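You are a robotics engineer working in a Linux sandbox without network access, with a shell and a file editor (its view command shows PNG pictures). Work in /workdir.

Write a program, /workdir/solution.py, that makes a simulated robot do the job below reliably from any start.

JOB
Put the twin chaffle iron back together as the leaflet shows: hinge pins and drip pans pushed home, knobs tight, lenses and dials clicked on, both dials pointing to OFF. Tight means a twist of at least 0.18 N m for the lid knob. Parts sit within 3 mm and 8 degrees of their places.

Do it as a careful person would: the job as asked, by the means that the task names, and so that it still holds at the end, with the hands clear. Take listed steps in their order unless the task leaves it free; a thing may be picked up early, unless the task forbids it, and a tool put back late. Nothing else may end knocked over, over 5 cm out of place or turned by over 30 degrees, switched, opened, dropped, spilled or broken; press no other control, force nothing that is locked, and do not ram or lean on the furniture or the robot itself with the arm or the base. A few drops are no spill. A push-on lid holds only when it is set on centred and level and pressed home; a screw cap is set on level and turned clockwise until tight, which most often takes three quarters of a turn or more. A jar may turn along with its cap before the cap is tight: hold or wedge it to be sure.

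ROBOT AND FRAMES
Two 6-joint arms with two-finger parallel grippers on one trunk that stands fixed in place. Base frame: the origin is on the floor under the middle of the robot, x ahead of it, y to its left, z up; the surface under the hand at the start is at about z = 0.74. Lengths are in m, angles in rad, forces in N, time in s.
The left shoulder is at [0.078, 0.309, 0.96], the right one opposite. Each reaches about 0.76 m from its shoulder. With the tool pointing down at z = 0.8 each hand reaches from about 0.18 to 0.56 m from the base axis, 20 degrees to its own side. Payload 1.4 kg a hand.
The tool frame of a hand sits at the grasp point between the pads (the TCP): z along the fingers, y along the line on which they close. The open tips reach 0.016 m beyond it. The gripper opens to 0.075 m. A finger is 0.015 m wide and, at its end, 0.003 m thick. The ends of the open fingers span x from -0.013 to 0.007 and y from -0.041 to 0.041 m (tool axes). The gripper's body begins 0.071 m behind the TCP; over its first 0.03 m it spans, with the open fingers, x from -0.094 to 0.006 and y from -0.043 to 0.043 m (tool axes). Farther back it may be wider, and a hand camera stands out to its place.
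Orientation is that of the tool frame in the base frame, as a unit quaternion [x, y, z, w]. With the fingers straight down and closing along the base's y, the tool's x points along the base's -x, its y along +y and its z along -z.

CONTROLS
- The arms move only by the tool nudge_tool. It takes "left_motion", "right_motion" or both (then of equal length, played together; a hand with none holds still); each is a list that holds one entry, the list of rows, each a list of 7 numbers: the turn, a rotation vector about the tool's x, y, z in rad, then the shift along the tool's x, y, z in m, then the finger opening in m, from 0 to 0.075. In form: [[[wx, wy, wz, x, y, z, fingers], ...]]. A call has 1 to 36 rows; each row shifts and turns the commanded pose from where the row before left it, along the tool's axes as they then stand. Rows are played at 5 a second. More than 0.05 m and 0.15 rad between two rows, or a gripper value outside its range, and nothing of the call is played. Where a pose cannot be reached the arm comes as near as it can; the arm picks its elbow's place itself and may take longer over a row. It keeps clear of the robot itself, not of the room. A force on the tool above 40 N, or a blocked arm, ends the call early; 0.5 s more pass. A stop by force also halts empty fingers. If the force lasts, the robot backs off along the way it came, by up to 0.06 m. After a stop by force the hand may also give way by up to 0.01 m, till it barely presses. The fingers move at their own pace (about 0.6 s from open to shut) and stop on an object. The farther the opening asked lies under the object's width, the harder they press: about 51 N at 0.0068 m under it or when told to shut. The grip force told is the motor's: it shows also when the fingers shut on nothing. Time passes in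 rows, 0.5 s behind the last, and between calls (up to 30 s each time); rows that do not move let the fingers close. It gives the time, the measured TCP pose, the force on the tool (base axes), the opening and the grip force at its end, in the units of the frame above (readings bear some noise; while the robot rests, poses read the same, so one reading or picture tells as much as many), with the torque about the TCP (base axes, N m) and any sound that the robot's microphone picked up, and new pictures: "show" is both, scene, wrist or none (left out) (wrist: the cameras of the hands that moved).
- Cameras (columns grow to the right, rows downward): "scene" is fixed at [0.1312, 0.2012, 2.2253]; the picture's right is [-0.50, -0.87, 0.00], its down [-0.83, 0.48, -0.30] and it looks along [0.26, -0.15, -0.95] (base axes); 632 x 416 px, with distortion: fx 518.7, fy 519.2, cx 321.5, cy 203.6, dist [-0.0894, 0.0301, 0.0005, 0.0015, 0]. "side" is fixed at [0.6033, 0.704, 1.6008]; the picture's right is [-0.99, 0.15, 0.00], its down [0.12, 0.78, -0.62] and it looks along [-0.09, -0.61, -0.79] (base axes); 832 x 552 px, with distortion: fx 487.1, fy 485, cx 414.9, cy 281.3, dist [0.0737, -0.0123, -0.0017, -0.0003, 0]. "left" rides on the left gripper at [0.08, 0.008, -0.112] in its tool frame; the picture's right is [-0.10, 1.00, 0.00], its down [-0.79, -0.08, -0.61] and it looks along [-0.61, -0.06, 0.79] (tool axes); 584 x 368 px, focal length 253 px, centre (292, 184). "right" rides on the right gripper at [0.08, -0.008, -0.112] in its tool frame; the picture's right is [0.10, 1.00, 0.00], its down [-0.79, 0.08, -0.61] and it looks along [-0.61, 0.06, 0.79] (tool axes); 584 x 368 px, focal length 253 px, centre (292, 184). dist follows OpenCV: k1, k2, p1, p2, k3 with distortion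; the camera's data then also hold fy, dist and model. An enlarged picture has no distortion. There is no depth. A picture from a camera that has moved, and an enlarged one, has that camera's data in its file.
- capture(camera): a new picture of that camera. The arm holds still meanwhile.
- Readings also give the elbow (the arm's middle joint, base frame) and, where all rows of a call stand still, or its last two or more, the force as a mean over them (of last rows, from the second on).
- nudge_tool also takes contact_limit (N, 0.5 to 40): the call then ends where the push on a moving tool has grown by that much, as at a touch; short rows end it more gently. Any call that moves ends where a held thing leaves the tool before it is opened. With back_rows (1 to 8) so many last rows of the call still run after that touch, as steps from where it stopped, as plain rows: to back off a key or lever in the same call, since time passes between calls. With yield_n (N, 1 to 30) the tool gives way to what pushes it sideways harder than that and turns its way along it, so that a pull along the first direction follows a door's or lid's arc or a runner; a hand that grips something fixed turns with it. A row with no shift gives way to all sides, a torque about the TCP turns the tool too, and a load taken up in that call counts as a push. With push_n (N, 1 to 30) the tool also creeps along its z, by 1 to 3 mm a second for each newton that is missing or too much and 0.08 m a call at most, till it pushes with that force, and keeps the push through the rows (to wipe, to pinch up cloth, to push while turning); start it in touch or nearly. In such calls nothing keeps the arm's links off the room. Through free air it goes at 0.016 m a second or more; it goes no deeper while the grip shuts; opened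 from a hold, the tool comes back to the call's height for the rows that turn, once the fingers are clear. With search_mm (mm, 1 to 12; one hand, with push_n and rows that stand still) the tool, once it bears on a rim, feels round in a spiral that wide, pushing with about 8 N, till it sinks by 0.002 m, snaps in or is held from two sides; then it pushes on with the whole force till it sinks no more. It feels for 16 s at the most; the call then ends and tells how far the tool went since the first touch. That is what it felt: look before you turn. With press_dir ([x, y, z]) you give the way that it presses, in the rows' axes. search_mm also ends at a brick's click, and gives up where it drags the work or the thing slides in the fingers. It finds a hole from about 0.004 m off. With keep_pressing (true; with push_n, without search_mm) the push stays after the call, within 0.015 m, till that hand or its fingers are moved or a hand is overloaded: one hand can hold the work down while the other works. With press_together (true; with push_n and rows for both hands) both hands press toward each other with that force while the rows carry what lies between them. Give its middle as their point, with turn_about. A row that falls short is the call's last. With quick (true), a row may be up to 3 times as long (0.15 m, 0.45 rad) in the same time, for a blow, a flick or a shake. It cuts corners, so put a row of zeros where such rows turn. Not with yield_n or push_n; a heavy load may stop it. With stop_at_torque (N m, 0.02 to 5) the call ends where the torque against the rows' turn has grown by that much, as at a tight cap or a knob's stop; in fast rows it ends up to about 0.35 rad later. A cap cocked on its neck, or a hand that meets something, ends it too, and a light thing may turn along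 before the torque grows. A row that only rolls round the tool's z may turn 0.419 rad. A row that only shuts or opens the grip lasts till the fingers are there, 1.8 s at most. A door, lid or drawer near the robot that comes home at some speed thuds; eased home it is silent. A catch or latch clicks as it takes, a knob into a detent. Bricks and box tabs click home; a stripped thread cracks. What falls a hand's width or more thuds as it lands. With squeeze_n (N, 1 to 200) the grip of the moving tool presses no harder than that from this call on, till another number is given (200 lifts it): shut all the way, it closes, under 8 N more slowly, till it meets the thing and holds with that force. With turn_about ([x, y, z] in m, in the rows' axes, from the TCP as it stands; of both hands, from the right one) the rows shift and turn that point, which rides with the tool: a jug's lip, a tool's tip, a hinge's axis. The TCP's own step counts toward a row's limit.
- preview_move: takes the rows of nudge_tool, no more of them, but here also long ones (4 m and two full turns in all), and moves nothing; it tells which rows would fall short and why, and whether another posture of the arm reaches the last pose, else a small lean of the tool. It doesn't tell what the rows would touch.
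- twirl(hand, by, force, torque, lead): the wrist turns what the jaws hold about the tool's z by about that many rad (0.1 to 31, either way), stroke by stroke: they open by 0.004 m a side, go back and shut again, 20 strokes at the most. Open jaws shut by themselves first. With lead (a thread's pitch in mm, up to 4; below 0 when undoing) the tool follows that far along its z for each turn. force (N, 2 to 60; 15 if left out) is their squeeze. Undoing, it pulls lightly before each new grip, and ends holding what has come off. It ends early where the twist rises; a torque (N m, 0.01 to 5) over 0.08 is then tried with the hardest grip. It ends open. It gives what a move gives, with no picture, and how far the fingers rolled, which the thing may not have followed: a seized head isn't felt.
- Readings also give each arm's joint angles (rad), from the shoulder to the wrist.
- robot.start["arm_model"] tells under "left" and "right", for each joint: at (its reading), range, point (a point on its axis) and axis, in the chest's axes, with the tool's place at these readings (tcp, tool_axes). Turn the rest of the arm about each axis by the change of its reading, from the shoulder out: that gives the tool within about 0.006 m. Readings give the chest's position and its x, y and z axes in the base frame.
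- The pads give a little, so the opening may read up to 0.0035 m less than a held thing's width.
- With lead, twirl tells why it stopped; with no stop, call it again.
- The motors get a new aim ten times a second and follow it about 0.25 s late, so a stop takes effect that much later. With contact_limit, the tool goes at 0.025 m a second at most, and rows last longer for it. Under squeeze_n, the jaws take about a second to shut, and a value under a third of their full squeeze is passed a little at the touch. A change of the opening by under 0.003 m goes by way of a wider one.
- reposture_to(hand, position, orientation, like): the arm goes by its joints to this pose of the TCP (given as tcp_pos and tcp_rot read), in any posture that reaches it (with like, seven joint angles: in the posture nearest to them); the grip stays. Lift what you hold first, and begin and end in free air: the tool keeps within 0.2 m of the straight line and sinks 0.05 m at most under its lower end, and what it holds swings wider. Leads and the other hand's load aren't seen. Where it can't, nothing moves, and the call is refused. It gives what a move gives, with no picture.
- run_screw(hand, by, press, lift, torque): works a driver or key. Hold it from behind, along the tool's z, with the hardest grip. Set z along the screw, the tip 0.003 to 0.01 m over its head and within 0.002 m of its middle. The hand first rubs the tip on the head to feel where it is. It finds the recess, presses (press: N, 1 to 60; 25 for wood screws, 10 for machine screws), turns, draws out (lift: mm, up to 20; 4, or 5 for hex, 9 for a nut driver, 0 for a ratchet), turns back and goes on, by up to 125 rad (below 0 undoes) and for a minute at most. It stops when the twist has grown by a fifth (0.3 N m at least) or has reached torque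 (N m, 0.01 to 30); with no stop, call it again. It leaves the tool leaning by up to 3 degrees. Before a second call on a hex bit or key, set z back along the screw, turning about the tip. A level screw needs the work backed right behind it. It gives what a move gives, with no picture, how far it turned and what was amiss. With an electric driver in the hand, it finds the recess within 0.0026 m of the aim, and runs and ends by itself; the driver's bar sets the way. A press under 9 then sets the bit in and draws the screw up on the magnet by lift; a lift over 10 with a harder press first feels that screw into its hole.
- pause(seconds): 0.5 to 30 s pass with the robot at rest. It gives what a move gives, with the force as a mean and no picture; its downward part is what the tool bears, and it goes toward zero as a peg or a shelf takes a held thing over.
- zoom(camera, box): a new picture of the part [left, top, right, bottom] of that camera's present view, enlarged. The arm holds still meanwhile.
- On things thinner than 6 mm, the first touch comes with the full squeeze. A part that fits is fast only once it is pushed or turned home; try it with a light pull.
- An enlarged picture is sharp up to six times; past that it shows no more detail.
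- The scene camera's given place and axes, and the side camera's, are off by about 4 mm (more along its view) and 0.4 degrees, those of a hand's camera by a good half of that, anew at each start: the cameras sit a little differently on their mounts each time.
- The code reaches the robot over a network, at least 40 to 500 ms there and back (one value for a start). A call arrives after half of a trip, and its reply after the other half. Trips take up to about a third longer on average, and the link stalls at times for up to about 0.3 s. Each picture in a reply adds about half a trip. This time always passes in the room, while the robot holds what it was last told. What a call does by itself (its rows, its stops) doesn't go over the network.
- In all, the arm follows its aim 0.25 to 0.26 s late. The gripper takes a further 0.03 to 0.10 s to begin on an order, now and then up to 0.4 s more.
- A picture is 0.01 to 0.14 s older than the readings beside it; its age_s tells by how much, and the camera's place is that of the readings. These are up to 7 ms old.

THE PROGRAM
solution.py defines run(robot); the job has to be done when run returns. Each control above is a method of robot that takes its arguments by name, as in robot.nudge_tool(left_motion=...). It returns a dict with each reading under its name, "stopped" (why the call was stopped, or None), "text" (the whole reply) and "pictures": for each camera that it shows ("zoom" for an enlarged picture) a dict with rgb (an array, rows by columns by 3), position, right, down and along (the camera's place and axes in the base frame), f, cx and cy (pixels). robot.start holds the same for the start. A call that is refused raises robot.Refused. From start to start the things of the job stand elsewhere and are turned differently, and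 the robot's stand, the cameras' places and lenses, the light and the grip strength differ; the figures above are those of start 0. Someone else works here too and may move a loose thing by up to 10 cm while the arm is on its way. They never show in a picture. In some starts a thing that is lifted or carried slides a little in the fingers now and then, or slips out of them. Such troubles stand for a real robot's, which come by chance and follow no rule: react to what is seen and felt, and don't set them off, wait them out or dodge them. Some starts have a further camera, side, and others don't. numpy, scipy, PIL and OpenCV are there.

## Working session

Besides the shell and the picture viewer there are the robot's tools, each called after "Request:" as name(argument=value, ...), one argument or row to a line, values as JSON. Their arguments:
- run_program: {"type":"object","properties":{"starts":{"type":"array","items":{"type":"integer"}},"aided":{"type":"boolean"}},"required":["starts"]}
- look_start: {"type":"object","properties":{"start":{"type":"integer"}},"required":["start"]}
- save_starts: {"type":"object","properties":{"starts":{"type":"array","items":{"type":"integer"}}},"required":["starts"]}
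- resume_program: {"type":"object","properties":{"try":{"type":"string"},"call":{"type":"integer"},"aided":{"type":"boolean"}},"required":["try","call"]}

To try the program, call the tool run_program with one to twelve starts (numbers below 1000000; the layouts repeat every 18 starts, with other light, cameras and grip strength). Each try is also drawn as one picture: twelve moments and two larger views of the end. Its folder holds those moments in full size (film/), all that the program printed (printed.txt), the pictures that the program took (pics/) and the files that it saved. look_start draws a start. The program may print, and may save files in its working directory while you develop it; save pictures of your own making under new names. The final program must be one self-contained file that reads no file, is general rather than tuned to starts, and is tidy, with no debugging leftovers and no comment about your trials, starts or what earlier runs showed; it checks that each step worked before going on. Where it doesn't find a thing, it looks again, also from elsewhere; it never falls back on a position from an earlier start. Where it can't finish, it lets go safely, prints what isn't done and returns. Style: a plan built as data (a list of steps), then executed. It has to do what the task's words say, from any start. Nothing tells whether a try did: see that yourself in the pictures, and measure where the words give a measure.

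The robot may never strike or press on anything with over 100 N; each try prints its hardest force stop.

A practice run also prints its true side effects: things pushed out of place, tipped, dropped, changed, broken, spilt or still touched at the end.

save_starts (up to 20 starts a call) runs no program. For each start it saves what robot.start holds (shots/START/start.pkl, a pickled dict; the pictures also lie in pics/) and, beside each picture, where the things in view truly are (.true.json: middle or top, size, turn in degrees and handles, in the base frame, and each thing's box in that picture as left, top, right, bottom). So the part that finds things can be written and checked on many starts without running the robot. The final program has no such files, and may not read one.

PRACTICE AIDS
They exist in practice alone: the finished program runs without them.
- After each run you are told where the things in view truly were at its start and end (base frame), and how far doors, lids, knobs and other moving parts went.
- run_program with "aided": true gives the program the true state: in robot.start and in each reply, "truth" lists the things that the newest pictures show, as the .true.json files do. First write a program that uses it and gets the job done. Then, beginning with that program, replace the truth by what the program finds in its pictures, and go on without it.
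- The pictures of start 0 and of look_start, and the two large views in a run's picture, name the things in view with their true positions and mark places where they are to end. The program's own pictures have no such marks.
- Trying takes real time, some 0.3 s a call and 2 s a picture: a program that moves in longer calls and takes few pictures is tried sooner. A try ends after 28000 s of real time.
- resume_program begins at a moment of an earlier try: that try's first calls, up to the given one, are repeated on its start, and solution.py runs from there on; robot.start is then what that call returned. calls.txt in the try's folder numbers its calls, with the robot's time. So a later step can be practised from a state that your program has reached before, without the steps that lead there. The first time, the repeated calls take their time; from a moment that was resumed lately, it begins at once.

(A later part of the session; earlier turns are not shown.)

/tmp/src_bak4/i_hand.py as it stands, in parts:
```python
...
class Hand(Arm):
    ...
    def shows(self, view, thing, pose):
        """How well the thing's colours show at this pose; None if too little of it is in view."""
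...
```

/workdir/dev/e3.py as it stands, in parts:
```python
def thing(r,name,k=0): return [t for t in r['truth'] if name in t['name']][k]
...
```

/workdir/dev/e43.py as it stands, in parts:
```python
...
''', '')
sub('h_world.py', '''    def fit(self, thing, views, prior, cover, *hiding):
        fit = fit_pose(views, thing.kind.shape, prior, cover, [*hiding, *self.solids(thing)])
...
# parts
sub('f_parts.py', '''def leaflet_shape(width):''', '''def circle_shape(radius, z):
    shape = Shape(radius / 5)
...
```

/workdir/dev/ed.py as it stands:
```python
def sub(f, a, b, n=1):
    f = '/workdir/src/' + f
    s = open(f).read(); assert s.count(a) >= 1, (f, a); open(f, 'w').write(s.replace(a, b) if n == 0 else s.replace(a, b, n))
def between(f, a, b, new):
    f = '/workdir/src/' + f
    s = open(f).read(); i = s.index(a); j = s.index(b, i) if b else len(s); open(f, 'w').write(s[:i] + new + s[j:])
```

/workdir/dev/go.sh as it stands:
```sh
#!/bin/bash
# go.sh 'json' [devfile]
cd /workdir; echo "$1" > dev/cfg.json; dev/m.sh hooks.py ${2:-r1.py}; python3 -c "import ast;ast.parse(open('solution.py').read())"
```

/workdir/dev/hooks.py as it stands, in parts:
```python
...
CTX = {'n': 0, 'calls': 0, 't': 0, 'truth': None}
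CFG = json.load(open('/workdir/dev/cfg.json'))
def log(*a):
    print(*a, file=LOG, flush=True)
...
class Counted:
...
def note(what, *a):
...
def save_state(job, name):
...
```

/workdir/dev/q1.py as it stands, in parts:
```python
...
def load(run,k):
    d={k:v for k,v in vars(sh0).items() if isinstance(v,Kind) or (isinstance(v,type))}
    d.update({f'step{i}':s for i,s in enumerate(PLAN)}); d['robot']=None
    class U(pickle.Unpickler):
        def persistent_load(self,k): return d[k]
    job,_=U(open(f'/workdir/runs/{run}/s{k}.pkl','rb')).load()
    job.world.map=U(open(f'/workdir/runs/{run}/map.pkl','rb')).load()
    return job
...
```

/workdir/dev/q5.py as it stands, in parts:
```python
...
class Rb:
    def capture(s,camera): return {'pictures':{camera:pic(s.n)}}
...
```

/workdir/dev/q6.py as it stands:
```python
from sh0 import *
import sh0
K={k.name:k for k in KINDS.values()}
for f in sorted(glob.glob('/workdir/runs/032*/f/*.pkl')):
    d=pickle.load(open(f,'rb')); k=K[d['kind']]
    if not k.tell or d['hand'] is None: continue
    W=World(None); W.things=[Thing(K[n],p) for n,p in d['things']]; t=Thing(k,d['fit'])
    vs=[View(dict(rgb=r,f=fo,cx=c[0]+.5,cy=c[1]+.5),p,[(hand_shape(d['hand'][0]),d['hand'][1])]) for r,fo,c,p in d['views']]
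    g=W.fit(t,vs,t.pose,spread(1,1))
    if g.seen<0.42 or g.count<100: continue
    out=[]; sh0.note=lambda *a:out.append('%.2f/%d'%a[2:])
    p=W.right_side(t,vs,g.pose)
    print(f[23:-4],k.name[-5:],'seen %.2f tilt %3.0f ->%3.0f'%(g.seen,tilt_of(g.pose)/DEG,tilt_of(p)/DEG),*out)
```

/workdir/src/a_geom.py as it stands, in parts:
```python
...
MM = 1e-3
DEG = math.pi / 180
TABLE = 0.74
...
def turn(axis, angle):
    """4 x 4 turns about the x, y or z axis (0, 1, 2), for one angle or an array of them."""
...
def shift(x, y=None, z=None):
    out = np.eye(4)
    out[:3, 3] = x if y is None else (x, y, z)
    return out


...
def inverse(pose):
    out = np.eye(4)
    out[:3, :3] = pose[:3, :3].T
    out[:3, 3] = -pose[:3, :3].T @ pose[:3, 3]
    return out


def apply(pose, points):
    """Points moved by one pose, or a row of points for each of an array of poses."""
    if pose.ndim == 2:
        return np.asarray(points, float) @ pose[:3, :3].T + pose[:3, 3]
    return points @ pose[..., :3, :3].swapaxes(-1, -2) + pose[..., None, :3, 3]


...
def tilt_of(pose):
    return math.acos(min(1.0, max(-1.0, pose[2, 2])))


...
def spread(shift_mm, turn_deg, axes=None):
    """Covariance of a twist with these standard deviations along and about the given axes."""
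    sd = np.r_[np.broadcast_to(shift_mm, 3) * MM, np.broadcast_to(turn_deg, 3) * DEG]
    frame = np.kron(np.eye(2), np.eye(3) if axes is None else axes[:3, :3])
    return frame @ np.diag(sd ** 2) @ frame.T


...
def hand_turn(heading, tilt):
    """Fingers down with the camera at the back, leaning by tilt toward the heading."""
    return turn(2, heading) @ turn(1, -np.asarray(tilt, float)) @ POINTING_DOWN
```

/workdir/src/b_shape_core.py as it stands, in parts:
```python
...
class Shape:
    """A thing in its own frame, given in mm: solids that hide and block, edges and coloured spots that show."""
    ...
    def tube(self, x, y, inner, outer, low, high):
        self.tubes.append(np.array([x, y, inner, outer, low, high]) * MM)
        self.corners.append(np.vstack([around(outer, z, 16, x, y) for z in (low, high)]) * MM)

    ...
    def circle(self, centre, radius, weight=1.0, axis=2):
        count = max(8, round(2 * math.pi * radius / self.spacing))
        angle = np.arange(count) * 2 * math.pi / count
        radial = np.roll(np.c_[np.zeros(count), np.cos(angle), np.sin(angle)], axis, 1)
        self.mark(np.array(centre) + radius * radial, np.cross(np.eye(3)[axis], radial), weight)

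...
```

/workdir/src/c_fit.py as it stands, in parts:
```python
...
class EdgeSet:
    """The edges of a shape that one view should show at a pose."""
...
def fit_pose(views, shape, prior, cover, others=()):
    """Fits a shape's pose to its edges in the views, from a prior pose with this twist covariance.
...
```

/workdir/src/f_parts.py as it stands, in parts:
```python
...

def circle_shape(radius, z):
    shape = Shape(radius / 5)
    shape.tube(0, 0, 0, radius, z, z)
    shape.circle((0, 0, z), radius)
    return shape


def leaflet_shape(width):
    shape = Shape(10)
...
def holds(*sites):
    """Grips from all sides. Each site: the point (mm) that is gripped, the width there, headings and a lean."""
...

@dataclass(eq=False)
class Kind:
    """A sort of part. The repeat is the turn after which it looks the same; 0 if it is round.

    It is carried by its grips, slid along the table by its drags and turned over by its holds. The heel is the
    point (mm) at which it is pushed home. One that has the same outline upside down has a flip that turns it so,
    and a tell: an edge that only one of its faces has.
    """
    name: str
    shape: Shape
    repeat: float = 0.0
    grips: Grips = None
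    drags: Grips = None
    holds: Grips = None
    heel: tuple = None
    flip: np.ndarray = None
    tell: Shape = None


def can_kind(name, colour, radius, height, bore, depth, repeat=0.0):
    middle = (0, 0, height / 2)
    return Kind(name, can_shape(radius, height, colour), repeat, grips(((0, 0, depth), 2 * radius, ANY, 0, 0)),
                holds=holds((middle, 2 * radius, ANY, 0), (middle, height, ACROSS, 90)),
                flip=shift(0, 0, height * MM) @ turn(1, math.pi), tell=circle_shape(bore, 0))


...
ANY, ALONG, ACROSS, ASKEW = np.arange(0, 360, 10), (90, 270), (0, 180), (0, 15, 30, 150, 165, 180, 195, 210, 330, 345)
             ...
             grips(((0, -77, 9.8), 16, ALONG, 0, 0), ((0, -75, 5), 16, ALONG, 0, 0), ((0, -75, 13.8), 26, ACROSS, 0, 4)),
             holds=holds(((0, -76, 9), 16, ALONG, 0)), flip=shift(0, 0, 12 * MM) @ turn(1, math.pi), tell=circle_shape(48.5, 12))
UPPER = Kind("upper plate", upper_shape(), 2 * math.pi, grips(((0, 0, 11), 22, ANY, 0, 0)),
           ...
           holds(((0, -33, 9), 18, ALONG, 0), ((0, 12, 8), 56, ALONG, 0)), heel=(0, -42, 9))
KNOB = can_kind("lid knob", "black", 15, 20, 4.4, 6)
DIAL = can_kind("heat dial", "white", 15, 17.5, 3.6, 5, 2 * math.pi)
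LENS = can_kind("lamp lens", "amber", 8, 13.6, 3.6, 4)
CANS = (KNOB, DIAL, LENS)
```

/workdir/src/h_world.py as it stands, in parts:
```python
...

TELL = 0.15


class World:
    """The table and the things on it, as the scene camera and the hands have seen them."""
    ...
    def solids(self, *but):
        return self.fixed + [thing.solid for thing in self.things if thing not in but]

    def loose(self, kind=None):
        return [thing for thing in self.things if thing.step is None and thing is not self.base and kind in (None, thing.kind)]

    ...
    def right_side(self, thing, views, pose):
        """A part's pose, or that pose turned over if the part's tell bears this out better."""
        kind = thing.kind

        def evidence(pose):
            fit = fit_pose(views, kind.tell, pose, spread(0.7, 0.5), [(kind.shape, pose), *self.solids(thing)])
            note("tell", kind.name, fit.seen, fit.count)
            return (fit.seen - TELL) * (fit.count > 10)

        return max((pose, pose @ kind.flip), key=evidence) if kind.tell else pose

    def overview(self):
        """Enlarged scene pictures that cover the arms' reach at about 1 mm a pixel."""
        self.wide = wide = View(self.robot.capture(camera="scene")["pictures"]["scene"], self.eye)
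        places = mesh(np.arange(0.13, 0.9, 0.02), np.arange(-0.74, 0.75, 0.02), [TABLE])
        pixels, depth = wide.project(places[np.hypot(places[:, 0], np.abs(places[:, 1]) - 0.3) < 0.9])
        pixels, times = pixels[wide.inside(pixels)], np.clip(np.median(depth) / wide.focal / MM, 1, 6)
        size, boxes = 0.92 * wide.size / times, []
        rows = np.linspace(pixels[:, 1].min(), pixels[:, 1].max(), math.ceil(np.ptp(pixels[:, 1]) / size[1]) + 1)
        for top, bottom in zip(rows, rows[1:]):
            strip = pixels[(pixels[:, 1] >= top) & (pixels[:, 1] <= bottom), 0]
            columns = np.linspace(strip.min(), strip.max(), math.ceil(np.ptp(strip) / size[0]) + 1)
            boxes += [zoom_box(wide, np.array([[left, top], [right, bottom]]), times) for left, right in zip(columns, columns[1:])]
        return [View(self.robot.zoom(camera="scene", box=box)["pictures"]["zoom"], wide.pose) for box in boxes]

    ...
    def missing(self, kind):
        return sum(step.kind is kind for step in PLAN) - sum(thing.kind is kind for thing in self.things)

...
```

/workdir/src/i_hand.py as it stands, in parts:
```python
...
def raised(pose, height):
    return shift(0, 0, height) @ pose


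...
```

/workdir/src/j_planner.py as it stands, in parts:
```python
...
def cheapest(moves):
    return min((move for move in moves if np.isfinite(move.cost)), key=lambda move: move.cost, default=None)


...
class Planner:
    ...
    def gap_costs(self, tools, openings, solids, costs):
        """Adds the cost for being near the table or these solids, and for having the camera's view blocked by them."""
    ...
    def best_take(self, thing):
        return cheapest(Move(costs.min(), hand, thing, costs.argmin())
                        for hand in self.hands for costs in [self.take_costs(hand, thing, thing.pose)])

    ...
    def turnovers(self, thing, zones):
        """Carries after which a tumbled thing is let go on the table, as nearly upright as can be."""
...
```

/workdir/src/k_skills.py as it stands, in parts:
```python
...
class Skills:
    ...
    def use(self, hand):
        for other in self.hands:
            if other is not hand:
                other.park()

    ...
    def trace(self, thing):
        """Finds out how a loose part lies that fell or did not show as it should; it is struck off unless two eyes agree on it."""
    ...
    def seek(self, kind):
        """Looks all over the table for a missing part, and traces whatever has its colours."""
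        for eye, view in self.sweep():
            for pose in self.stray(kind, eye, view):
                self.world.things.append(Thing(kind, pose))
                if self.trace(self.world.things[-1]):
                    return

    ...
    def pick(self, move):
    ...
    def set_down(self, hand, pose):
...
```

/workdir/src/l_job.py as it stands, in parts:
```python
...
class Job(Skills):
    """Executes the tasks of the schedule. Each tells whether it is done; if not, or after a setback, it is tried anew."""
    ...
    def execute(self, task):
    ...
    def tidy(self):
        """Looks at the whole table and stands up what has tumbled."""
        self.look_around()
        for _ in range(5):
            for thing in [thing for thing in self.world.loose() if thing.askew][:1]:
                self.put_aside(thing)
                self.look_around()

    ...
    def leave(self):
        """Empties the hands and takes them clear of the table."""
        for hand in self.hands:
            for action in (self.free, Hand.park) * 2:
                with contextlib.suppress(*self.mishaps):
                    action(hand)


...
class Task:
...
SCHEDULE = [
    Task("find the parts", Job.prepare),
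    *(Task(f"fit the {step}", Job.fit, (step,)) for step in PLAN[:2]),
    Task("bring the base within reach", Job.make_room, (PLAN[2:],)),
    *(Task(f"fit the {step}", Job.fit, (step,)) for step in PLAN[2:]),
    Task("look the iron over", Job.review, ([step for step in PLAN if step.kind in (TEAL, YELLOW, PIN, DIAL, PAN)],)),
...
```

```bash
cd /workdir && cat src/i_hand.py src/e_arm.py
```

```text
# ---------------------------------------------------------------- an arm with its camera, among the things

TIPS = np.array([0.0, 0.0, 0.016])


def raised(pose, height):
    return shift(0, 0, height) @ pose


def backed(tools, distance):
    """Tool poses drawn back upward in the plane of their fingers."""
    out = tools.copy()
    out[..., :3, 3] += distance * unit(UP - tools[..., :3, 1] * tools[..., 2:3, 1])
    return out


class Hand(Arm):
    """Travels clear of the things, looks at them, and keeps track of the part that it holds."""
    MOUNTS = {1: (-0.4966, -0.5477, 1.6011), -1: (-0.5332, -0.4838, 1.4148)}
    FINGERS_BOX = [146, 110, 438, 294]

    def __init__(self, robot, name, world):
        super().__init__(robot, name)
        self.world, self.load, self.held, self.table_colour = world, None, None, np.zeros(3, np.float32)
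        self.mount = twisted(shift(0.0796, 0.0078 * self.side, -0.1118), np.r_[0, 0, 0, self.MOUNTS[self.side]])
        self.rest = shift(shoulder(self.side)) @ turn(2, 1.3 * self.side) @ shift(0.22, 0, 0.04) @ POINTING_DOWN

    def read(self, reply):
        super().read(reply)
        if getattr(self, "load", None):
            self.load.pose = self.pose @ self.held

    @property
    def solid(self):
        return hand_shape(min(self.width, WIDE)), self.pose

    def balls(self, opening):
        balls = hand_balls(opening)
        if self.load:
            corners = apply(self.held, self.load.kind.shape.hull)
            balls = np.vstack([balls, np.c_[corners, np.full(len(corners), 3 * MM)]])
        return balls

    def travel(self, goal, opening=None, margin=0.012):
        """Goes to a pose, up at first and down at last, and no higher than it takes to clear all things."""
        balls = self.balls(max(self.width, opening or 0))
        start, end = self.calibration.true_joints(np.array([self.pose, goal]))
        count = 2 + math.ceil(np.abs(end - start) @ (0.5, 0.4, 0.3, 0.15, 0.12, 0.08) / 0.034)
        foot, seat = self.calibration.ends()
        path = np.array([foot @ chain(self.side, start + (end - start) * share)[0] @ seat
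                         for share in 0.5 - 0.5 * np.cos(np.linspace(0, math.pi, count))])
        lifts, solids = np.zeros(count), self.world.solids(self.load)
        for _ in range(30):
            poses = path.copy()
            poses[:, 2, 3] += lifts
            close = (self.world.gaps(poses, balls, solids) < margin) | (body_gap(poses) < 0.028)
            if not close.any():
                break
            lifts += 0.008 * close
            lifts = np.minimum(np.maximum.accumulate(lifts), np.maximum.accumulate(lifts[::-1])[::-1])
        else:
            raise Setback("there is no free way")
        path[:, 2, 3] += np.max([np.pad(lifts, 2, "edge")[i:i + count] for i in range(5)], axis=0)
        self.follow([*self.steps(self.pose, path[0]), *path, *self.steps(path[-1], goal)], opening=opening)

    @staticmethod
    def steps(start, end, length=0.018):
        """Poses along a line that slow down toward its end."""
        twist = twist_between(start, end)
        count = 2 + int(1.6 * max(np.linalg.norm(twist[:3]), 0.15 * np.linalg.norm(twist[3:])) / length)
        return [twisted(start, twist * math.sin(0.5 * math.pi * i / (count + 0.5)) / math.sin(0.5 * math.pi * count / (count + 0.5)))
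                for i in range(1, count + 1)]

    def glide(self, goal, length=0.012, **options):
        self.follow(self.steps(self.pose, goal, length), **options)

    def settle(self, goal, within):
        """Glides to a pose and corrects until the fingertips read as being there."""
        for _ in range(3):
            self.glide(goal, 0.006)
            if np.linalg.norm(apply(goal, TIPS) - apply(self.pose, TIPS)) < within:
                break

    def grip(self, opening, **options):
        if not self.in_step:
            self.fall_in_step(self.joints + self.lag.state[:6])
        self.play([self.aim], opening, **options)

    @property
    def empty(self):
        """Whether fingers that were told to shut have nothing between them."""
        return self.width < 8 * MM

    @property
    def parked(self):
        return apart(self.pose, self.rest) < 0.05

    def park(self):
        if not self.parked:
            self.travel(self.rest, margin=0.025)
        if self.jolted:
            self.fall_in_step(self.aim)

    def doubt(self, point):
        """The covariance of the hand's pose, as a twist about this point."""
        pose, slope = self.calibration.tool(self.joints)
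        return carried(slope @ self.calibration.cover @ slope.T, pose[:3, 3], point)

    def look(self):
        """Takes a picture; the table's speckles in it correct the arm's calibration."""
        view = View(self.robot.capture(camera=self.name)["pictures"][self.name], self.pose @ self.mount)
        eye = view.pose[:3, 3]
        bare = ~view.covered([self.solid, *self.world.solids()], 5)
        fit = self.world.map.locate(view, 4 * self.doubt(eye) + spread(1, 0.3), bare)
        if fit:
            seen = fit.pose @ inverse(self.mount)
            cover = carried(fit.cover + spread(0.3, 0.08), eye, seen[:3, 3])
            self.calibration.update(self.joints, seen, np.linalg.inv(cover))
            bare &= self.world.table_mask(view)
            self.table_colour = np.median(Colours.features(view.rgb[None, bare > 0][:, ::5])[0], 0)
            self.read(self.reply)
        view.pose, view.hiding, view.located = self.pose @ self.mount, [self.solid], bool(fit)
        return view

    def close_views(self, points):
        """A wide picture and an enlarged one of these points."""
        view = self.look()
        box = zoom_box(view, np.clip(view.project(points)[0], 0, view.size), 4)
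        return [view, View(self.robot.zoom(camera=self.name, box=box)["pictures"]["zoom"], view.pose, view.hiding)]

    def lookouts(self):
        """Poses spread over the hand's half of the table."""
        for reach, swing, heading, tilt in ((0.33, 0, 0, 0), (0.42, -0.4, 0.4, 15), (0.45, 0.2, -0.7, 30), (0.36, -0.3, -1.3, 0),
                                            (0.48, -0.1, -0.1, 25)):
            place = shoulder(self.side) + reach * np.array([math.cos(swing), self.side * math.sin(swing), 0])
            yield shift(*place[:2], TABLE + 0.15) @ hand_turn(heading * self.side, tilt * DEG)

    def get_bearings(self):
        """Measures the camera's mount on the fingers, then the arm's errors from a few poses over the table."""
        for i, pose in enumerate(self.lookouts()):
            self.travel(pose, WIDE, 0.029)
            if i == 0:
                view = View(self.robot.zoom(camera=self.name, box=self.FINGERS_BOX)["pictures"]["zoom"], self.mount)
                fit = fit_pose([view], hand_shape(WIDE), np.eye(4), spread((1.5, 1.5, 4), 0.25, self.mount))
                self.mount = inverse(fit.pose) @ self.mount if fit.seen > 0.3 else self.mount
            self.look()

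    def see(self, thing, views, shift_mm, turn_deg):
        """Fits a thing that does not move with the hand; the result holds in the hand's present reckoning."""
        cover = spread(shift_mm, turn_deg) + self.doubt(thing.pose[:3, 3])
        return self.world.fit(thing, views, thing.pose, cover)

    def see_load(self, views, shift_mm, turn_deg):
        """Fits the held part, which may have shifted along and turned about the tool's axes by so much."""
        cover = carried(spread(shift_mm, turn_deg, self.pose), apply(self.pose, (0, 0, 0.01)), self.load.pose[:3, 3])
        return self.world.fit(self.load, views, self.load.pose, cover)

    def hold(self, thing, pose):
        self.load, self.held, thing.pose = thing, inverse(self.pose) @ pose, pose
        self.burden = self.held[:3, 3]

    def unload(self):
        self.load = None
        self.lag.weigh(0, 0)


# ---------------------------------------------------------------- one arm

STIFFNESS = np.array([80.0, 80.0, 80.0, 10.0, 10.0, 10.0])
WIDE = 0.075


def quaternion_turn(quaternion):
    x, y, z, w = quaternion
    return rotation(unit([x, y, z]) * 2 * math.atan2(math.sqrt(x * x + y * y + z * z), w))


def turn_quaternion(matrix):
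    vector = rotation_vector(matrix)
    angle = np.linalg.norm(vector)
    return [*(unit(vector) * math.sin(angle / 2)), math.cos(angle / 2)]


def weight_torques(side, joints):
    """Rough torques (N m) that the arm's own weight puts on its joints."""
    pose, points, axes = chain(side, joints)
    masses = np.array([0.0, 1.3, 1.0, 0.45, 0.4, 0.65])
    middles = np.vstack([(points[:4] + points[1:5]) / 2, points[4] + np.outer((0.02, 0.08), pose[:3, 2])])
    beyond = np.cumsum(masses[::-1])[::-1]
    moment = np.cumsum((middles * masses[:, None])[::-1], 0)[::-1] - points * beyond[:, None]
    return 9.81 * (moment[:, 0] * axes[:, 1] - moment[:, 1] * axes[:, 0])


class Calibration:
    """Where the tool truly is for given joint readings: a Kalman filter over the arm's hidden errors.

    The state holds, for each joint, an offset, a sag under weight, a scale error, play and a passing
    error, and then the errors of the arm's foot and of the tool's seat.
    """
    MIDDLE = np.array([0.0, 0.4, 1.6, 0.7, 1.57, 0.0])
    JOINTS, PASSING, FOOT, SEAT = slice(0, 30), slice(24, 30), slice(30, 36), slice(36, 42)
    DRIFT = np.array([1.0, 1.0, 1.0, 1.8, 1.8, 1.8]) * 1e-3

    def __init__(self, side):
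        self.side, self.state, self.way = side, np.zeros(42), np.zeros(6)
        self.state[6:24] = np.array([0, 0.7, 0, 5, 5, 0, 0, -1, 0, 0, -5, 0, -2.3, -0.5, -0.2, -0.3, -0.7, -0.4]) * 1e-3
        self.cover = np.diag(np.r_[[0.03] * 6, 0, 1e-3, 2e-3, 5e-3, 4e-3, 2e-3, [4e-3] * 6, [6e-4] * 6,
                                   self.DRIFT, [6e-3] * 3, 6e-3, 0.015, 6e-3, [2e-3] * 3, [5e-3] * 3] ** 2)

    def terms(self, joints):
        return np.hstack([np.diag(t) for t in (np.ones(6), weight_torques(self.side, joints),
                                                joints - self.MIDDLE, self.way, np.ones(6))])

    def errors(self, joints):
        return self.terms(joints) @ self.state[self.JOINTS]

    def ends(self):
        foot = shift(shoulder(self.side))
        return twisted(foot, self.state[self.FOOT]) @ inverse(foot), twisted(np.eye(4), self.state[self.SEAT])

    def tool(self, joints):
        """The true tool pose and how it changes with the state."""
        foot, seat = self.ends()
        pose, points, axes = chain(self.side, joints + self.errors(joints))
        slope = np.hstack([jacobian(points, axes, pose[:3, 3]) @ self.terms(joints),
                           carry_twist(pose[:3, 3] - shoulder(self.side)), np.kron(np.eye(2), pose[:3, :3])])
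        return foot @ pose @ seat, slope

    def true_joints(self, poses):
        foot, seat = self.ends()
        return solve_joints(self.side, inverse(foot) @ poses @ inverse(seat))

    def room(self, poses):
        """The room to spare, for the joints and from the robot's body, at each of these true tool poses."""
        true = self.true_joints(poses)
        read = true - self.errors(self.MIDDLE)
        room = np.minimum(joint_room(true), joint_room(read))
        near = (room > 0) & (poses[..., 0, 3] < 0.42)
        gaps = np.minimum(body_gap(poses[near]) + 3 * MM, body_gap(chain(self.side, read[near])[0]) - 3 * MM)
        room[near] = np.minimum(room[near], 10 * gaps)
        return room

    def joints(self, pose):
        """The joint readings at which the tool is truly at this pose."""
        true = self.true_joints(pose)
        return true - self.errors(true - self.errors(true))

    def take_up_play(self, change):
        self.way = np.clip(self.way + change / 3e-3, -1, 1)

    def moved(self, distance):
        """The passing errors are forgotten as the joints move on."""
        keep = np.ones(42)
        keep[self.PASSING] = 0.9 * math.exp(-distance / 0.4)
        self.state *= keep
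        self.cover *= np.outer(keep, keep)
        self.cover[self.PASSING, self.PASSING] += np.diag(self.DRIFT ** 2 * (1 - keep[self.PASSING] ** 2))

    def update(self, joints, seen, info):
        """Takes in a tool pose that was seen with this information matrix."""
        before = self.state.copy()
        for _ in range(3):
            pose, slope = self.tool(joints)
            gain = self.cover @ slope.T @ np.linalg.solve(info @ slope @ self.cover @ slope.T + np.eye(6), info)
            self.state = before + gain @ (twist_between(pose, seen) + slope @ (self.state - before))
        self.cover -= gain @ slope @ self.cover
        self.cover = 0.5 * (self.cover + self.cover.T) + np.diag(np.r_[[2e-4] * 6, np.zeros(36)] ** 2)


class Lag:
    """How far the joints stay behind their commands: a Kalman filter over their sags, their frictions and the load's weight."""
    SCATTER = np.diag([0.9e-3, 3e-3, 1.3e-3, 1.8e-3, 0.8e-3, 1e-3]) ** 2
    WOBBLE = spread(0.55, 0.11)
    DRIFT = np.diag(np.r_[0.5, 1.5, 1.5, 1.5, 0.5, 0.5, [0.2] * 6, 0] * 1e-3) ** 2

    def __init__(self):
        self.state = np.array([0, -2, -1.5, 0, 0, 0, 3.7, 13.5, 7.5, 6, 4.3, 5.5, 0]) * 1e-3
        self.cover = np.diag(np.array([1, 3, 3, 3, 1, 1, 1, 2, 2, 2, 1, 1, 0]) * 1e-3) ** 2

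    def weigh(self, newtons, doubt):
        self.cover[-1] = self.cover[:, -1] = 0
        self.state[-1], self.cover[-1, -1] = newtons, doubt ** 2

    def learn(self, terms, lags, going, slope):
        """Takes in the lags of the joints that were going; the slope is that of the tool's pose by the joints."""
        noise = np.linalg.inv(slope.T @ np.linalg.solve(self.WOBBLE, slope) + np.eye(6) / 0.04 ** 2) + self.SCATTER
        terms, miss = terms[going], (lags - terms @ self.state)[going]
        trust = np.linalg.inv(terms @ self.cover @ terms.T + noise[going][:, going])
        gain = self.cover @ terms.T @ trust / max(1.0, miss @ trust @ miss / 15)
        self.state += gain @ miss
        self.cover -= gain @ terms @ self.cover


class Arm:
    """Moves one arm in true poses, allowing for its hidden errors, soft joints and friction."""
    STILL = np.array([0.6, 1.0, 1.2, 2.0, 2.0, 3.0]) * 1e-3

    def __init__(self, robot, name):
        self.robot, self.name, self.side = robot, name, 1 if name == "left" else -1
        self.calibration, self.lag = Calibration(self.side), Lag()
        self.opening, self.joints, self.burden, self.heard = WIDE, None, np.zeros(3), ""
        self.read(robot.start)
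        self.aim, self.in_step, self.jolted = self.joints.copy(), False, False

    def read(self, reply):
        pose = shift(np.array(reply[self.name + "_tcp_pos"], float))
        pose[:3, :3] = quaternion_turn(reply[self.name + "_tcp_rot"])
        joints = np.array(reply[self.name + "_joint angles"], float)[[0, 1, 3, 4, 5, 6]]
        rough, points, axes = chain(self.side, joints)
        slope, trust = jacobian(points, axes, rough[:3, 3]), np.array([100, 100, 100, 2, 2, 2.0])
        joints += np.linalg.solve(slope.T * trust @ slope + np.eye(6), slope.T * trust @ twist_between(rough, pose))
        if self.joints is not None:
            self.calibration.moved(np.linalg.norm(joints - self.joints))
        self.joints, self.reply, self.width = joints, reply, float(reply[self.name + "_width"])

    @property
    def pose(self):
        return self.calibration.tool(self.joints)[0]

    def fall_in_step(self, joints):
        """Goes to these joint angles by an absolute move, after which the commanded pose is known."""
        pose = chain(self.side, joints)[0]
        self.read(self.robot.reposture_to(hand=self.name, position=pose[:3, 3].tolist(),
                                          orientation=[float(v) for v in turn_quaternion(pose[:3, :3])],
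                                          like=np.insert(joints, 2, 0.0).tolist()))
        self.aim, self.in_step, self.jolted = joints.copy(), True, False

    def play(self, aims, opening=None, **options):
        """Plays commanded joint angles, a row each. A stop is a setback, and leaves the commanded pose only roughly known."""
        self.opening = self.opening if opening is None else float(np.clip(opening, 0, WIDE))
        rows, last, before = [], self.aim, chain(self.side, self.aim)[0]
        for aim in np.clip(aims, JOINT_LOW + 0.003, JOINT_HIGH - 0.003):
            step = np.abs(aim - last)
            size = twist_between(before, chain(self.side, aim)[0])
            count = math.ceil(max(np.linalg.norm(size[:3]) / 0.044, np.linalg.norm(size[3:]) / 0.135, step.max() / 0.25, 1))
            for share in np.arange(1, count + 1) / count:
                pose = chain(self.side, last + share * (aim - last))[0]
                change = inverse(before) @ pose
                rows.append([*rotation_vector(change[:3, :3]).tolist(), *change[:3, 3].tolist(), self.opening])
                before = pose
            last = aim
        for first in range(0, len(rows), 36):
            more = options if first + 36 >= len(rows) else {}
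            self.read(self.robot.nudge_tool(**{self.name + "_motion": [rows[first:first + 36]]}, **more))
            self.heard += "".join(row for row in self.reply["text"].splitlines() if row.startswith("heard"))
            short = "out of reach" in self.reply["text"]
            if self.reply["stopped"] or short:
                self.aim, self.jolted = self.joints.copy(), True
                self.in_step = "now the measured one" in str(self.reply["stopped"])
                if self.reply["stopped"] or np.abs(last - self.joints).max() > 0.12:
                    raise Setback(f"the {self.name} arm was stopped: {self.reply['stopped'] or 'out of reach'}")
                return
        self.aim = last

    def yielding(self, joints, wrench, at):
        """How far the commanded joints must lead to put this force and torque on a point (in tool axes)."""
        pose, points, axes = chain(self.side, joints)
        return jacobian(points, axes, apply(pose, at)).T @ wrench / STIFFNESS

    def lag_terms(self, joints, ways):
        return np.c_[np.eye(6), np.diag(ways), self.yielding(joints, np.r_[UP, 0, 0, 0], self.burden)]

    def follow(self, poses, wrench=None, at=(0, 0, 0), **options):
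        """Passes true tool poses, a row each, leading each joint by its lag in the way that it goes.

        A wrench, built up over the first rows, presses on a point given in tool axes. With none the arm is
        in free air, and its lag is learnt.
        """
        if not self.in_step:
            self.fall_in_step(self.joints + self.lag.state[:6])
        aims, start, reached, ways = [], self.joints, self.joints, np.zeros(6)
        for i, pose in enumerate(poses):
            change = self.calibration.joints(pose) - reached
            going = np.abs(change) > self.STILL
            self.calibration.take_up_play(going * change)
            ways = np.where(going, np.sign(change), ways)
            reached = np.where(going, self.calibration.joints(pose), reached)
            push = 0 if wrench is None else self.yielding(reached, wrench, at) * min((i + 1) / min(len(poses), 6), 1)
            aims.append(reached + self.lag_terms(reached, ways) @ self.lag.state + push)
        self.play(aims + aims[-1:], **options)
        self.lag.cover += Lag.DRIFT * min(0.02 + np.linalg.norm(self.joints - start), 1)
        if wrench is None and ways.any() and not self.jolted:
            pose, points, axes = chain(self.side, self.joints)
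            self.lag.learn(self.lag_terms(self.joints, ways), self.aim - self.joints, ways != 0, jacobian(points, axes, pose[:3, 3]))
```

```bash
cd /workdir && cp -r src /tmp/src_bak6 && cat dev/ed.py dev/sh0.py && cat > dev/e45.py <<'EOF'
from ed import *
sub('f_parts.py', '''def circle_shape(radius, z):
    shape = Shape(radius / 5)
    shape.tube(0, 0, 0, radius, z, z)
    shape.circle((0, 0, z), radius)
    return shape


''', '')
sub('f_parts.py', '''@dataclass(eq=False)
class Kind:''', '''class Tell:
    """A circle on one face of a part whose outline is the same upside down. If it is there, at least a share of it shows."""

    def __init__(self, radius, z, height, share):
        self.shape, self.flip, self.share = Shape(radius / 5), shift(0, 0, height * MM) @ turn(1, math.pi), share
        self.shape.tube(0, 0, 0, radius, z, z)
        self.shape.circle((0, 0, z), radius)


@dataclass(eq=False)
class Kind:''')
sub('f_parts.py', '''point (mm) at which it is pushed home. One that has the same outline upside down has a flip that turns it so,
    and a tell: an edge that only one of its faces has.
''', '''point (mm) at which it is pushed home.
''')
sub('f_parts.py', '''    flip: np.ndarray = None
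    tell: Shape = None
''', '''    tell: Tell = None
''')
sub('f_parts.py', '''                holds=holds((middle, 2 * radius, ANY, 0), (middle, height, ACROSS, 90)),
                flip=shift(0, 0, height * MM) @ turn(1, math.pi), tell=circle_shape(bore, 0))''',
'''                holds=holds((middle, 2 * radius, ANY, 0), (middle, height, ACROSS, 90)), tell=Tell(bore, 0, height, 0.3))''')
sub('f_parts.py', '''flip=shift(0, 0, 12 * MM) @ turn(1, math.pi), tell=circle_shape(48.5, 12))''', '''tell=Tell(48.5, 12, 12, 0.72))''')
sub('h_world.py', '''TELL = 0.15


''', '')
between('h_world.py', '''        kind = thing.kind

        def evidence(pose):''', '''    def overview(self):''', '''        tell = thing.kind.tell

        def evidence(pose):
            facing = [view for view in views if len(EdgeSet(view, tell.shape, pose, [(thing.kind.shape, pose)]).pixels) > 5]
            fit = facing and fit_pose(facing, tell.shape, pose, spread(0.7, 0.5), self.solids(thing))
            if fit: note("tell", thing.kind.name, fit.seen, fit.count)
            return fit.seen - tell.share if fit and fit.count > 10 else 0

        return max((pose, pose @ tell.flip), key=evidence) if tell else pose

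''')
EOF
cd dev && python3 e45.py && sed -n '/def right_side/,/def overview/p' ../src/h_world.py && python3 q6.py 2>&1 | tail -70
```

```text
def sub(f, a, b, n=1):
    f = '/workdir/src/' + f
    s = open(f).read(); assert s.count(a) >= 1, (f, a); open(f, 'w').write(s.replace(a, b) if n == 0 else s.replace(a, b, n))
def between(f, a, b, new):
    f = '/workdir/src/' + f
    s = open(f).read(); i = s.index(a); j = s.index(b, i) if b else len(s); open(f, 'w').write(s[:i] + new + s[j:])
import sys,glob,os
os.environ['OMP_NUM_THREADS']='1'; os.environ['OPENBLAS_NUM_THREADS']='1'
exec(compile(''.join(open(f).read() for f in sorted(glob.glob('/workdir/src/[a-y]_*.py'))),'/workdir/solution.py','exec'))
import pickle,time
from PIL import Image
np.set_printoptions(precision=3,suppress=True,linewidth=170)
exec(open('/workdir/dev/tools.py').read())
    def right_side(self, thing, views, pose):
        """A part's pose, or that pose turned over if the part's tell bears this out better."""
        tell = thing.kind.tell

        def evidence(pose):
            facing = [view for view in views if len(EdgeSet(view, tell.shape, pose, [(thing.kind.shape, pose)]).pixels) > 5]
            fit = facing and fit_pose(facing, tell.shape, pose, spread(0.7, 0.5), self.solids(thing))
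            if fit: note("tell", thing.kind.name, fit.seen, fit.count)
            return fit.seen - tell.share if fit and fit.count > 10 else 0

        return max((pose, pose @ tell.flip), key=evidence) if tell else pose

    def overview(self):
12/f/025 plate seen 0.79 tilt  36 -> 36 0.93/14
12/f/057 plate seen 0.44 tilt   2 ->178 0.46/52
12/f/074 plate seen 0.44 tilt  35 ->145 0.57/46
12/f/109 plate seen 0.43 tilt   2 ->178 0.51/52
12/f/144 plate seen 0.47 tilt   2 ->178 0.58/48
12/f/173 plate seen 0.46 tilt   2 ->178 0.49/46
12/f/214 plate seen 0.46 tilt   2 ->178 0.48/52
12/f/244 plate seen 0.49 tilt   2 ->178 0.51/46
13/f/055 plate seen 0.78 tilt  22 -> 22 0.96/59
13/f/078 plate seen 0.81 tilt  24 -> 24 0.97/58
13/f/225  knob seen 0.48 tilt 106 ->106
13/f/227  knob seen 0.67 tilt  34 ->146 0.98/21
13/f/255  knob seen 0.81 tilt   1 ->  1 0.05/62
13/f/280  knob seen 0.80 tilt   1 ->  1 0.11/62
13/f/318  knob seen 0.78 tilt   1 ->  1 0.06/62
13/f/352  knob seen 0.80 tilt   1 ->  1 0.06/62
13/f/376  knob seen 0.81 tilt   1 ->  1 0.07/62
14/f/040 plate seen 0.62 tilt   0 ->  0 0.93/54
14/f/062 plate seen 0.81 tilt   0 ->  0 0.94/56
14/f/193  knob seen 0.80 tilt  27 -> 27 0.04/62
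14/f/281  dial seen 0.80 tilt   0 ->180 0.35/49
15/f/126 plate seen 0.81 tilt  22 -> 22 0.97/62
15/f/172 plate seen 0.70 tilt   4 ->  4 0.88/52
15/f/388  knob seen 0.95 tilt  52 ->128 0.97/32
15/f/439  knob seen 0.47 tilt  90 -> 90 0.97/32
15/f/490  lens seen 0.78 tilt   6 ->174 0.69/62
15/f/491  lens seen 0.82 tilt   2 ->178 0.77/62
15/f/525  lens seen 0.72 tilt   3 ->177 0.73/62
15/f/555  lens seen 0.83 tilt   3 ->177 0.84/62
15/f/585  lens seen 0.70 tilt   4 ->176 0.82/62
15/f/615  lens seen 0.73 tilt   3 ->177 0.82/62
15/f/645  lens seen 0.76 tilt   4 ->176 0.72/62
15/f/661  lens seen 0.80 tilt   4 ->176 0.71/62
15/f/677  lens seen 0.45 tilt  90 -> 90 0.80/30 0.00/0
15/f/691  dial seen 0.77 tilt   0 ->  0 0.20/62
16/f/044 plate seen 0.77 tilt   0 ->  0 0.95/48
16/f/057 plate seen 0.76 tilt   0 ->  0 0.94/48
16/f/160  knob seen 0.73 tilt   1 ->  1 0.06/62
16/f/236  knob seen 0.71 tilt  37 -> 37 0.13/62
16/f/237  knob seen 0.61 tilt  35 -> 35 0.10/62
16/f/242  knob seen 0.61 tilt   2 ->178 0.72/62
16/f/264  knob seen 0.61 tilt   2 ->178 0.65/62
16/f/284  knob seen 0.70 tilt   2 ->178 0.69/62
16/f/312  knob seen 0.73 tilt   2 ->178 0.62/62
16/f/332  knob seen 0.73 tilt   2 ->178 0.55/62
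16/f/364  knob seen 0.71 tilt   2 ->178 0.59/62
17/f/240  lens seen 0.82 tilt  85 -> 85 0.52/42
17/f/242  lens seen 0.82 tilt  85 -> 85 0.54/42
17/f/244  lens seen 0.83 tilt  86 -> 86 0.68/40
17/f/245  lens seen 0.78 tilt  86 -> 94 0.43/30
17/f/247  lens seen 0.83 tilt  85 -> 85 0.54/42
17/f/249  lens seen 0.81 tilt  85 -> 85 0.56/42
17/f/251  lens seen 0.82 tilt  86 -> 86 0.52/42
17/f/253  lens seen 0.81 tilt  86 -> 86 0.51/42
17/f/255  lens seen 0.84 tilt  85 -> 85 0.48/42
17/f/257  lens seen 0.82 tilt  85 -> 85 0.50/42
4/f/021  knob seen 0.81 tilt   0 ->  0 0.04/62
4/f/032 plate seen 0.60 tilt   0 ->  0 0.92/36
4/f/174  knob seen 0.72 tilt   1 ->  1 0.06/62
4/f/180  knob seen 0.73 tilt   0 ->  0 0.08/62
4/f/186  knob seen 0.75 tilt   1 ->  1 0.05/62
4/f/251  lens seen 0.82 tilt  92 -> 88 0.79/38
4/f/253  lens seen 0.81 tilt  93 -> 87 0.85/34
4/f/255  lens seen 0.87 tilt  86 -> 86 0.77/38
4/f/257  lens seen 0.84 tilt  93 -> 87 0.77/36
4/f/259  lens seen 0.85 tilt  93 -> 87 0.84/36
4/f/261  lens seen 0.83 tilt  93 -> 87 0.82/36
4/f/263  lens seen 0.89 tilt  86 -> 86 0.68/36
4/f/265  lens seen 0.83 tilt  87 -> 87 0.81/36
4/f/267  lens seen 0.83 tilt  93 -> 87 0.72/40
```

```bash
cd /workdir && ls -d runs/032* && python3 - <<'EOF'
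import pickle,numpy as np,cv2
ims=[]
for f in ['runs/032_start14/f/281.pkl','runs/032_start15/f/691.pkl']:
    d=pickle.load(open(f,'rb'))
    ims.append(d['views'][-1][0])
cv2.imwrite('/tmp/a.png',np.hstack(ims)[...,::-1])
EOF
cat src/g_find.py
```

```text
runs/032_start11
runs/032_start12
runs/032_start13
runs/032_start14
runs/032_start15
runs/032_start16
runs/032_start17
runs/032_start4


# ---------------------------------------------------------------- finding things by colour and outline

class Colours:
    """For each pixel of a view, the odds that it shows each paint, judged against the table's colour."""
    PAINTS = {"table": ((0, 0, -0.25), (0.045, 0.055, 0.4)), "black": ((-0.11, -0.19, -1.2), (0.1, 0.11, 0.38)),
              "steel": ((-0.115, -0.175, -0.25), (0.05, 0.06, 0.35)), "white": ((-0.1, -0.115, 0.27), (0.05, 0.06, 0.22)),
              "copper": ((0.43, 0.5, -0.7), (0.17, 0.17, 0.45)), "amber": ((0.6, 1.1, -0.6), (0.2, 0.35, 0.45)),
              "teal": ((-0.95, -0.15, -0.5), (0.3, 0.12, 0.4)), "yellow": ((0.1, 1.0, -0.3), (0.11, 0.35, 0.4))}
    LOOKS_LIKE = {"black": ("steel", 0.75), "white": ("steel", 0.75), "steel": ("white", 0.9), "amber": ("copper", 0.7),
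                  "copper": ("amber", 0.7)}

    def __init__(self, view, reference):
        self.view = view
        small = self.features(cv2.resize(view.rgb, tuple(view.size // 2), interpolation=cv2.INTER_AREA)) - reference
        odds = {name: np.exp(-0.5 * (((small - np.float32(mean)) / np.float32(sd)) ** 2).sum(2)) * float(0.01 / np.prod(sd)) ** 0.3
                for name, (mean, sd) in self.PAINTS.items()}
        total = sum(odds.values()) + 0.002
        odds.update({name: odds[name] + share * odds[other] for name, (other, share) in self.LOOKS_LIKE.items()})
        self.odds = {name: (value / total).astype(np.float32) for name, value in odds.items()}

    @staticmethod
    def features(rgb):
        mix = np.array([[1, -1, 0], [0, 1, -1], [1 / 3, 1 / 3, 1 / 3]], np.float32)
        return cv2.transform(np.log(rgb.astype(np.float32) + 4), mix)

    def rule_out(self, mask):
        """Nothing more is to be found in these pixels, and a thing may lie next to them."""
        mask = cv2.resize(mask, tuple(self.view.size // 2), interpolation=cv2.INTER_NEAREST) > 0
        for name, odds in self.odds.items():
            odds[mask] = 0.7 if name == "table" else 0.0

    def at(self, colour, points):
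        pixels = (self.view.project(points)[0] / 2 - 0.25).astype(np.float32)
        return cv2.remap(self.odds[colour], pixels, None, cv2.INTER_LINEAR)

    def rate(self, shape, poses):
        """How well a shape's spots and its surroundings agree with the picture, at each of the poses."""
        odds = {colour: self.at(colour, apply(poses, points)) for colour, points in shape.spots.items()}
        return (0.3 + 0.7 * odds.pop("table").mean(1)) * np.hstack(list(odds.values())).mean(1)

    def best_place(self, kind, height):
        """The upright pose at this height where the kind's spots agree best, and how well."""
        random = np.random.default_rng(0)
        colour, spots = next(iter(kind.shape.spots.items()))
        seeds = np.argwhere(cv2.blur(self.odds[colour], (3, 3)) > 0.5)[:, ::-1]
        if not len(seeds):
            return np.eye(4), 0.0
        seeds = self.view.on_plane(seeds[random.integers(len(seeds), size=9000)] * 2 + 0.5, height + spots[0, 2])
        yaws = random.uniform(-math.pi, math.pi, len(seeds))
        draws = np.c_[seeds[:, :2] - apply(turn(2, yaws), spots[:1])[:, 0, :2], yaws]
        scatter = np.r_[[max(3 * MM, 0.08 * kind.shape.radius)] * 2, 10 * DEG]
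        for keep in (240, 120, 60, 30, 15, 8, 1):
            scores = self.rate(kind.shape, flat_pose(draws[:, 0], draws[:, 1], height, draws[:, 2]))
            best, scatter = draws[np.argsort(-scores)[:keep]], 0.8 * scatter
            draws = np.vstack([best, np.resize(best, (1500, 3)) + scatter * random.normal(size=(1500, 3))])
        return flat_pose(best[0, 0], best[0, 1], height, best[0, 2]), scores.max()

    def largest(self, colour):
        """The outline, on the table, of the largest patch of this paint."""
        mask = cv2.morphologyEx((cv2.blur(self.odds[colour], (3, 3)) > 0.5).astype(np.uint8), cv2.MORPH_OPEN, np.ones((3, 3)))
        outlines = cv2.findContours(mask, cv2.RETR_EXTERNAL, cv2.CHAIN_APPROX_SIMPLE)[0]
        if not outlines:
            return np.zeros((0, 2))
        return self.view.on_plane(cv2.convexHull(max(outlines, key=cv2.contourArea))[:, 0] * 2 + 0.5, TABLE)[:, :2]


def pointing(views, pose):
    """A dial's pose turned so that its y axis runs along the red pointer; None if no view shows that from above."""
    angles = np.arange(0, 360, 2) * DEG
    strokes = apply(pose @ turn(2, angles), mesh([0], np.linspace(5, 12, 8), [17.7]) * MM)
    redness = 0
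    for view in views:
        pixels = view.project(strokes)[0]
        if view.inside(pixels).all() and unit(view.pose[:3, 3] - strokes[0, 0]) @ pose[:3, 2] > 0.64:
            red = Colours.features(cv2.remap(view.rgb, pixels.astype(np.float32), None, cv2.INTER_LINEAR))[..., 0].mean(1)
            redness = redness + red - np.median(red)
    if np.max(redness) < 0.07:
        return None
    weight = np.maximum(redness - 0.5 * redness.max(), 0) * (np.abs(wrap(angles - angles[redness.argmax()])) < 30 * DEG)
    return pose @ turn(2, np.angle(weight @ np.exp(1j * angles)))
```

View /tmp/a.png

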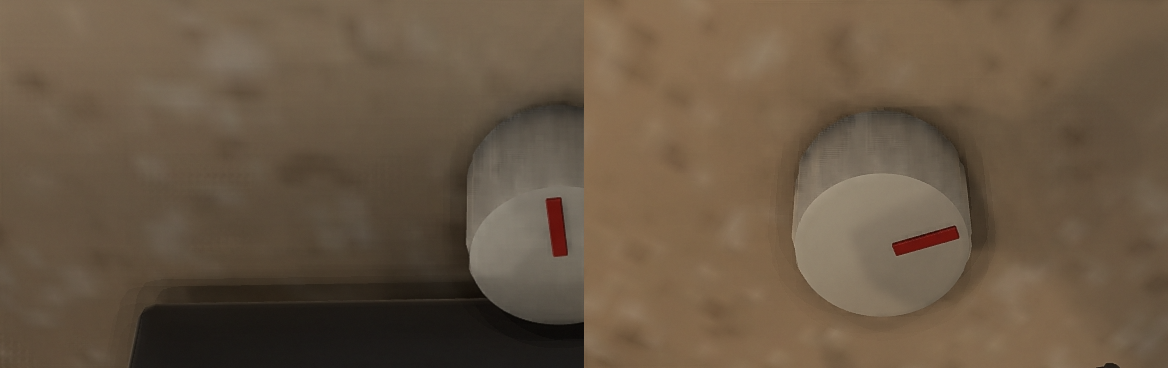

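```bash
cd /workdir && cat > dev/e46.py <<'EOF'
from ed import *
sub('f_parts.py', 'def can_kind(name, colour, radius, height, bore, depth, repeat=0.0):', 'def can_kind(name, colour, radius, height, depth, bore, share, repeat=0.0):')
sub('f_parts.py', 'tell=Tell(bore, 0, height, 0.3))', 'tell=Tell(bore, 0, height, share))')
sub('f_parts.py', '"black", 15, 20, 4.4, 6)', '"black", 15, 20, 6, 4.4, 0.3)')
sub('f_parts.py', '"white", 15, 17.5, 3.6, 5, 2 * math.pi)', '"white", 15, 17.5, 5, 3.6, 0.5, 2 * math.pi)')
sub('f_parts.py', '"amber", 8, 13.6, 3.6, 4)', '"amber", 8, 13.6, 4, 3.6, 0.3)')
EOF
cd dev && python3 e46.py && cat > r7.py <<'EOF'
def run(robot):
    CTX['robot'] = robot = Counted(robot)
    job = CTX['job'] = Job(robot)
    job.execute(SCHEDULE[0]); save_state(job, 's1')
    start = int(os.getcwd().split('start')[-1])
    for name in CFG['flip'][str(start)]:
        kind = globals()[name]
        log('== FLIP', name)
        thing = min(job.world.loose(kind), key=lambda t: getattr(job.planner.best_take(t), 'cost', 1e9))
        P = job.planner
        def leanings(thing, grip, opening):
            poses = hand_turn(0, np.arange(-90, 91, 5) * DEG) @ inverse(grip)
            corners = apply(poses, thing.kind.shape.hull)
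            poses[:, :3, 3] -= np.c_[corners.mean(1)[:, :2], corners[..., 2].min(1)]
            costs = P.gap_costs(raised(poses @ grip, TABLE), np.full(len(poses), opening), [], 25 * np.arccos(np.clip(-poses[:, 2, 2], -1, 1)))
            return [(costs[i], poses[i]) for i in np.argsort(costs)[:2]]
        try:
            for i in range(3):
                P.leanings = leanings
                move = cheapest(P.turnovers(thing, ())); del P.leanings
                note('move', 'flip ' + name, move)
                job.pick(move); job.set_down(move.hand, move.stopover)
                if not job.trace(thing) or tilt_of(thing.pose) > 2.4 or (i > 0 and thing.askew): break
        except job.mishaps as why:
            note('SETBACK', 'flip', why)
        P.__dict__.pop('leanings', None)
        log('== RIGHT', name)
        def right(job):
            if not job.world.loose(kind) or job.world.missing(kind): job.seek(kind)
            job.tidy()
            return not any(t.askew for t in job.world.loose())
        job.TRIES = 4
        ok = job.execute(Task('right', right))
        job.use(None); robot.capture(camera='scene')
        log('== RESULT', name, ok, [(t['name'], t['tilt']) for t in CTX['truth'] if KINDS.get(t['name']) is kind], 't=%.0f cpu=%.0f' % (CTX['t'], time.process_time()))
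    job.leave()
    log('END t=%.0f cpu=%.0f' % (CTX['t'], time.process_time()))
EOF
./go.sh '{"pics":1,"fits":0,"flip":{"27":["LENS"],"28":["KNOB"],"29":["DIAL"],"30":["LOWER"],"31":["TEAL"],"32":["PAN"],"33":["UPPER"],"34":["RING"]}}' r7.py
```

```text
(no output)
```

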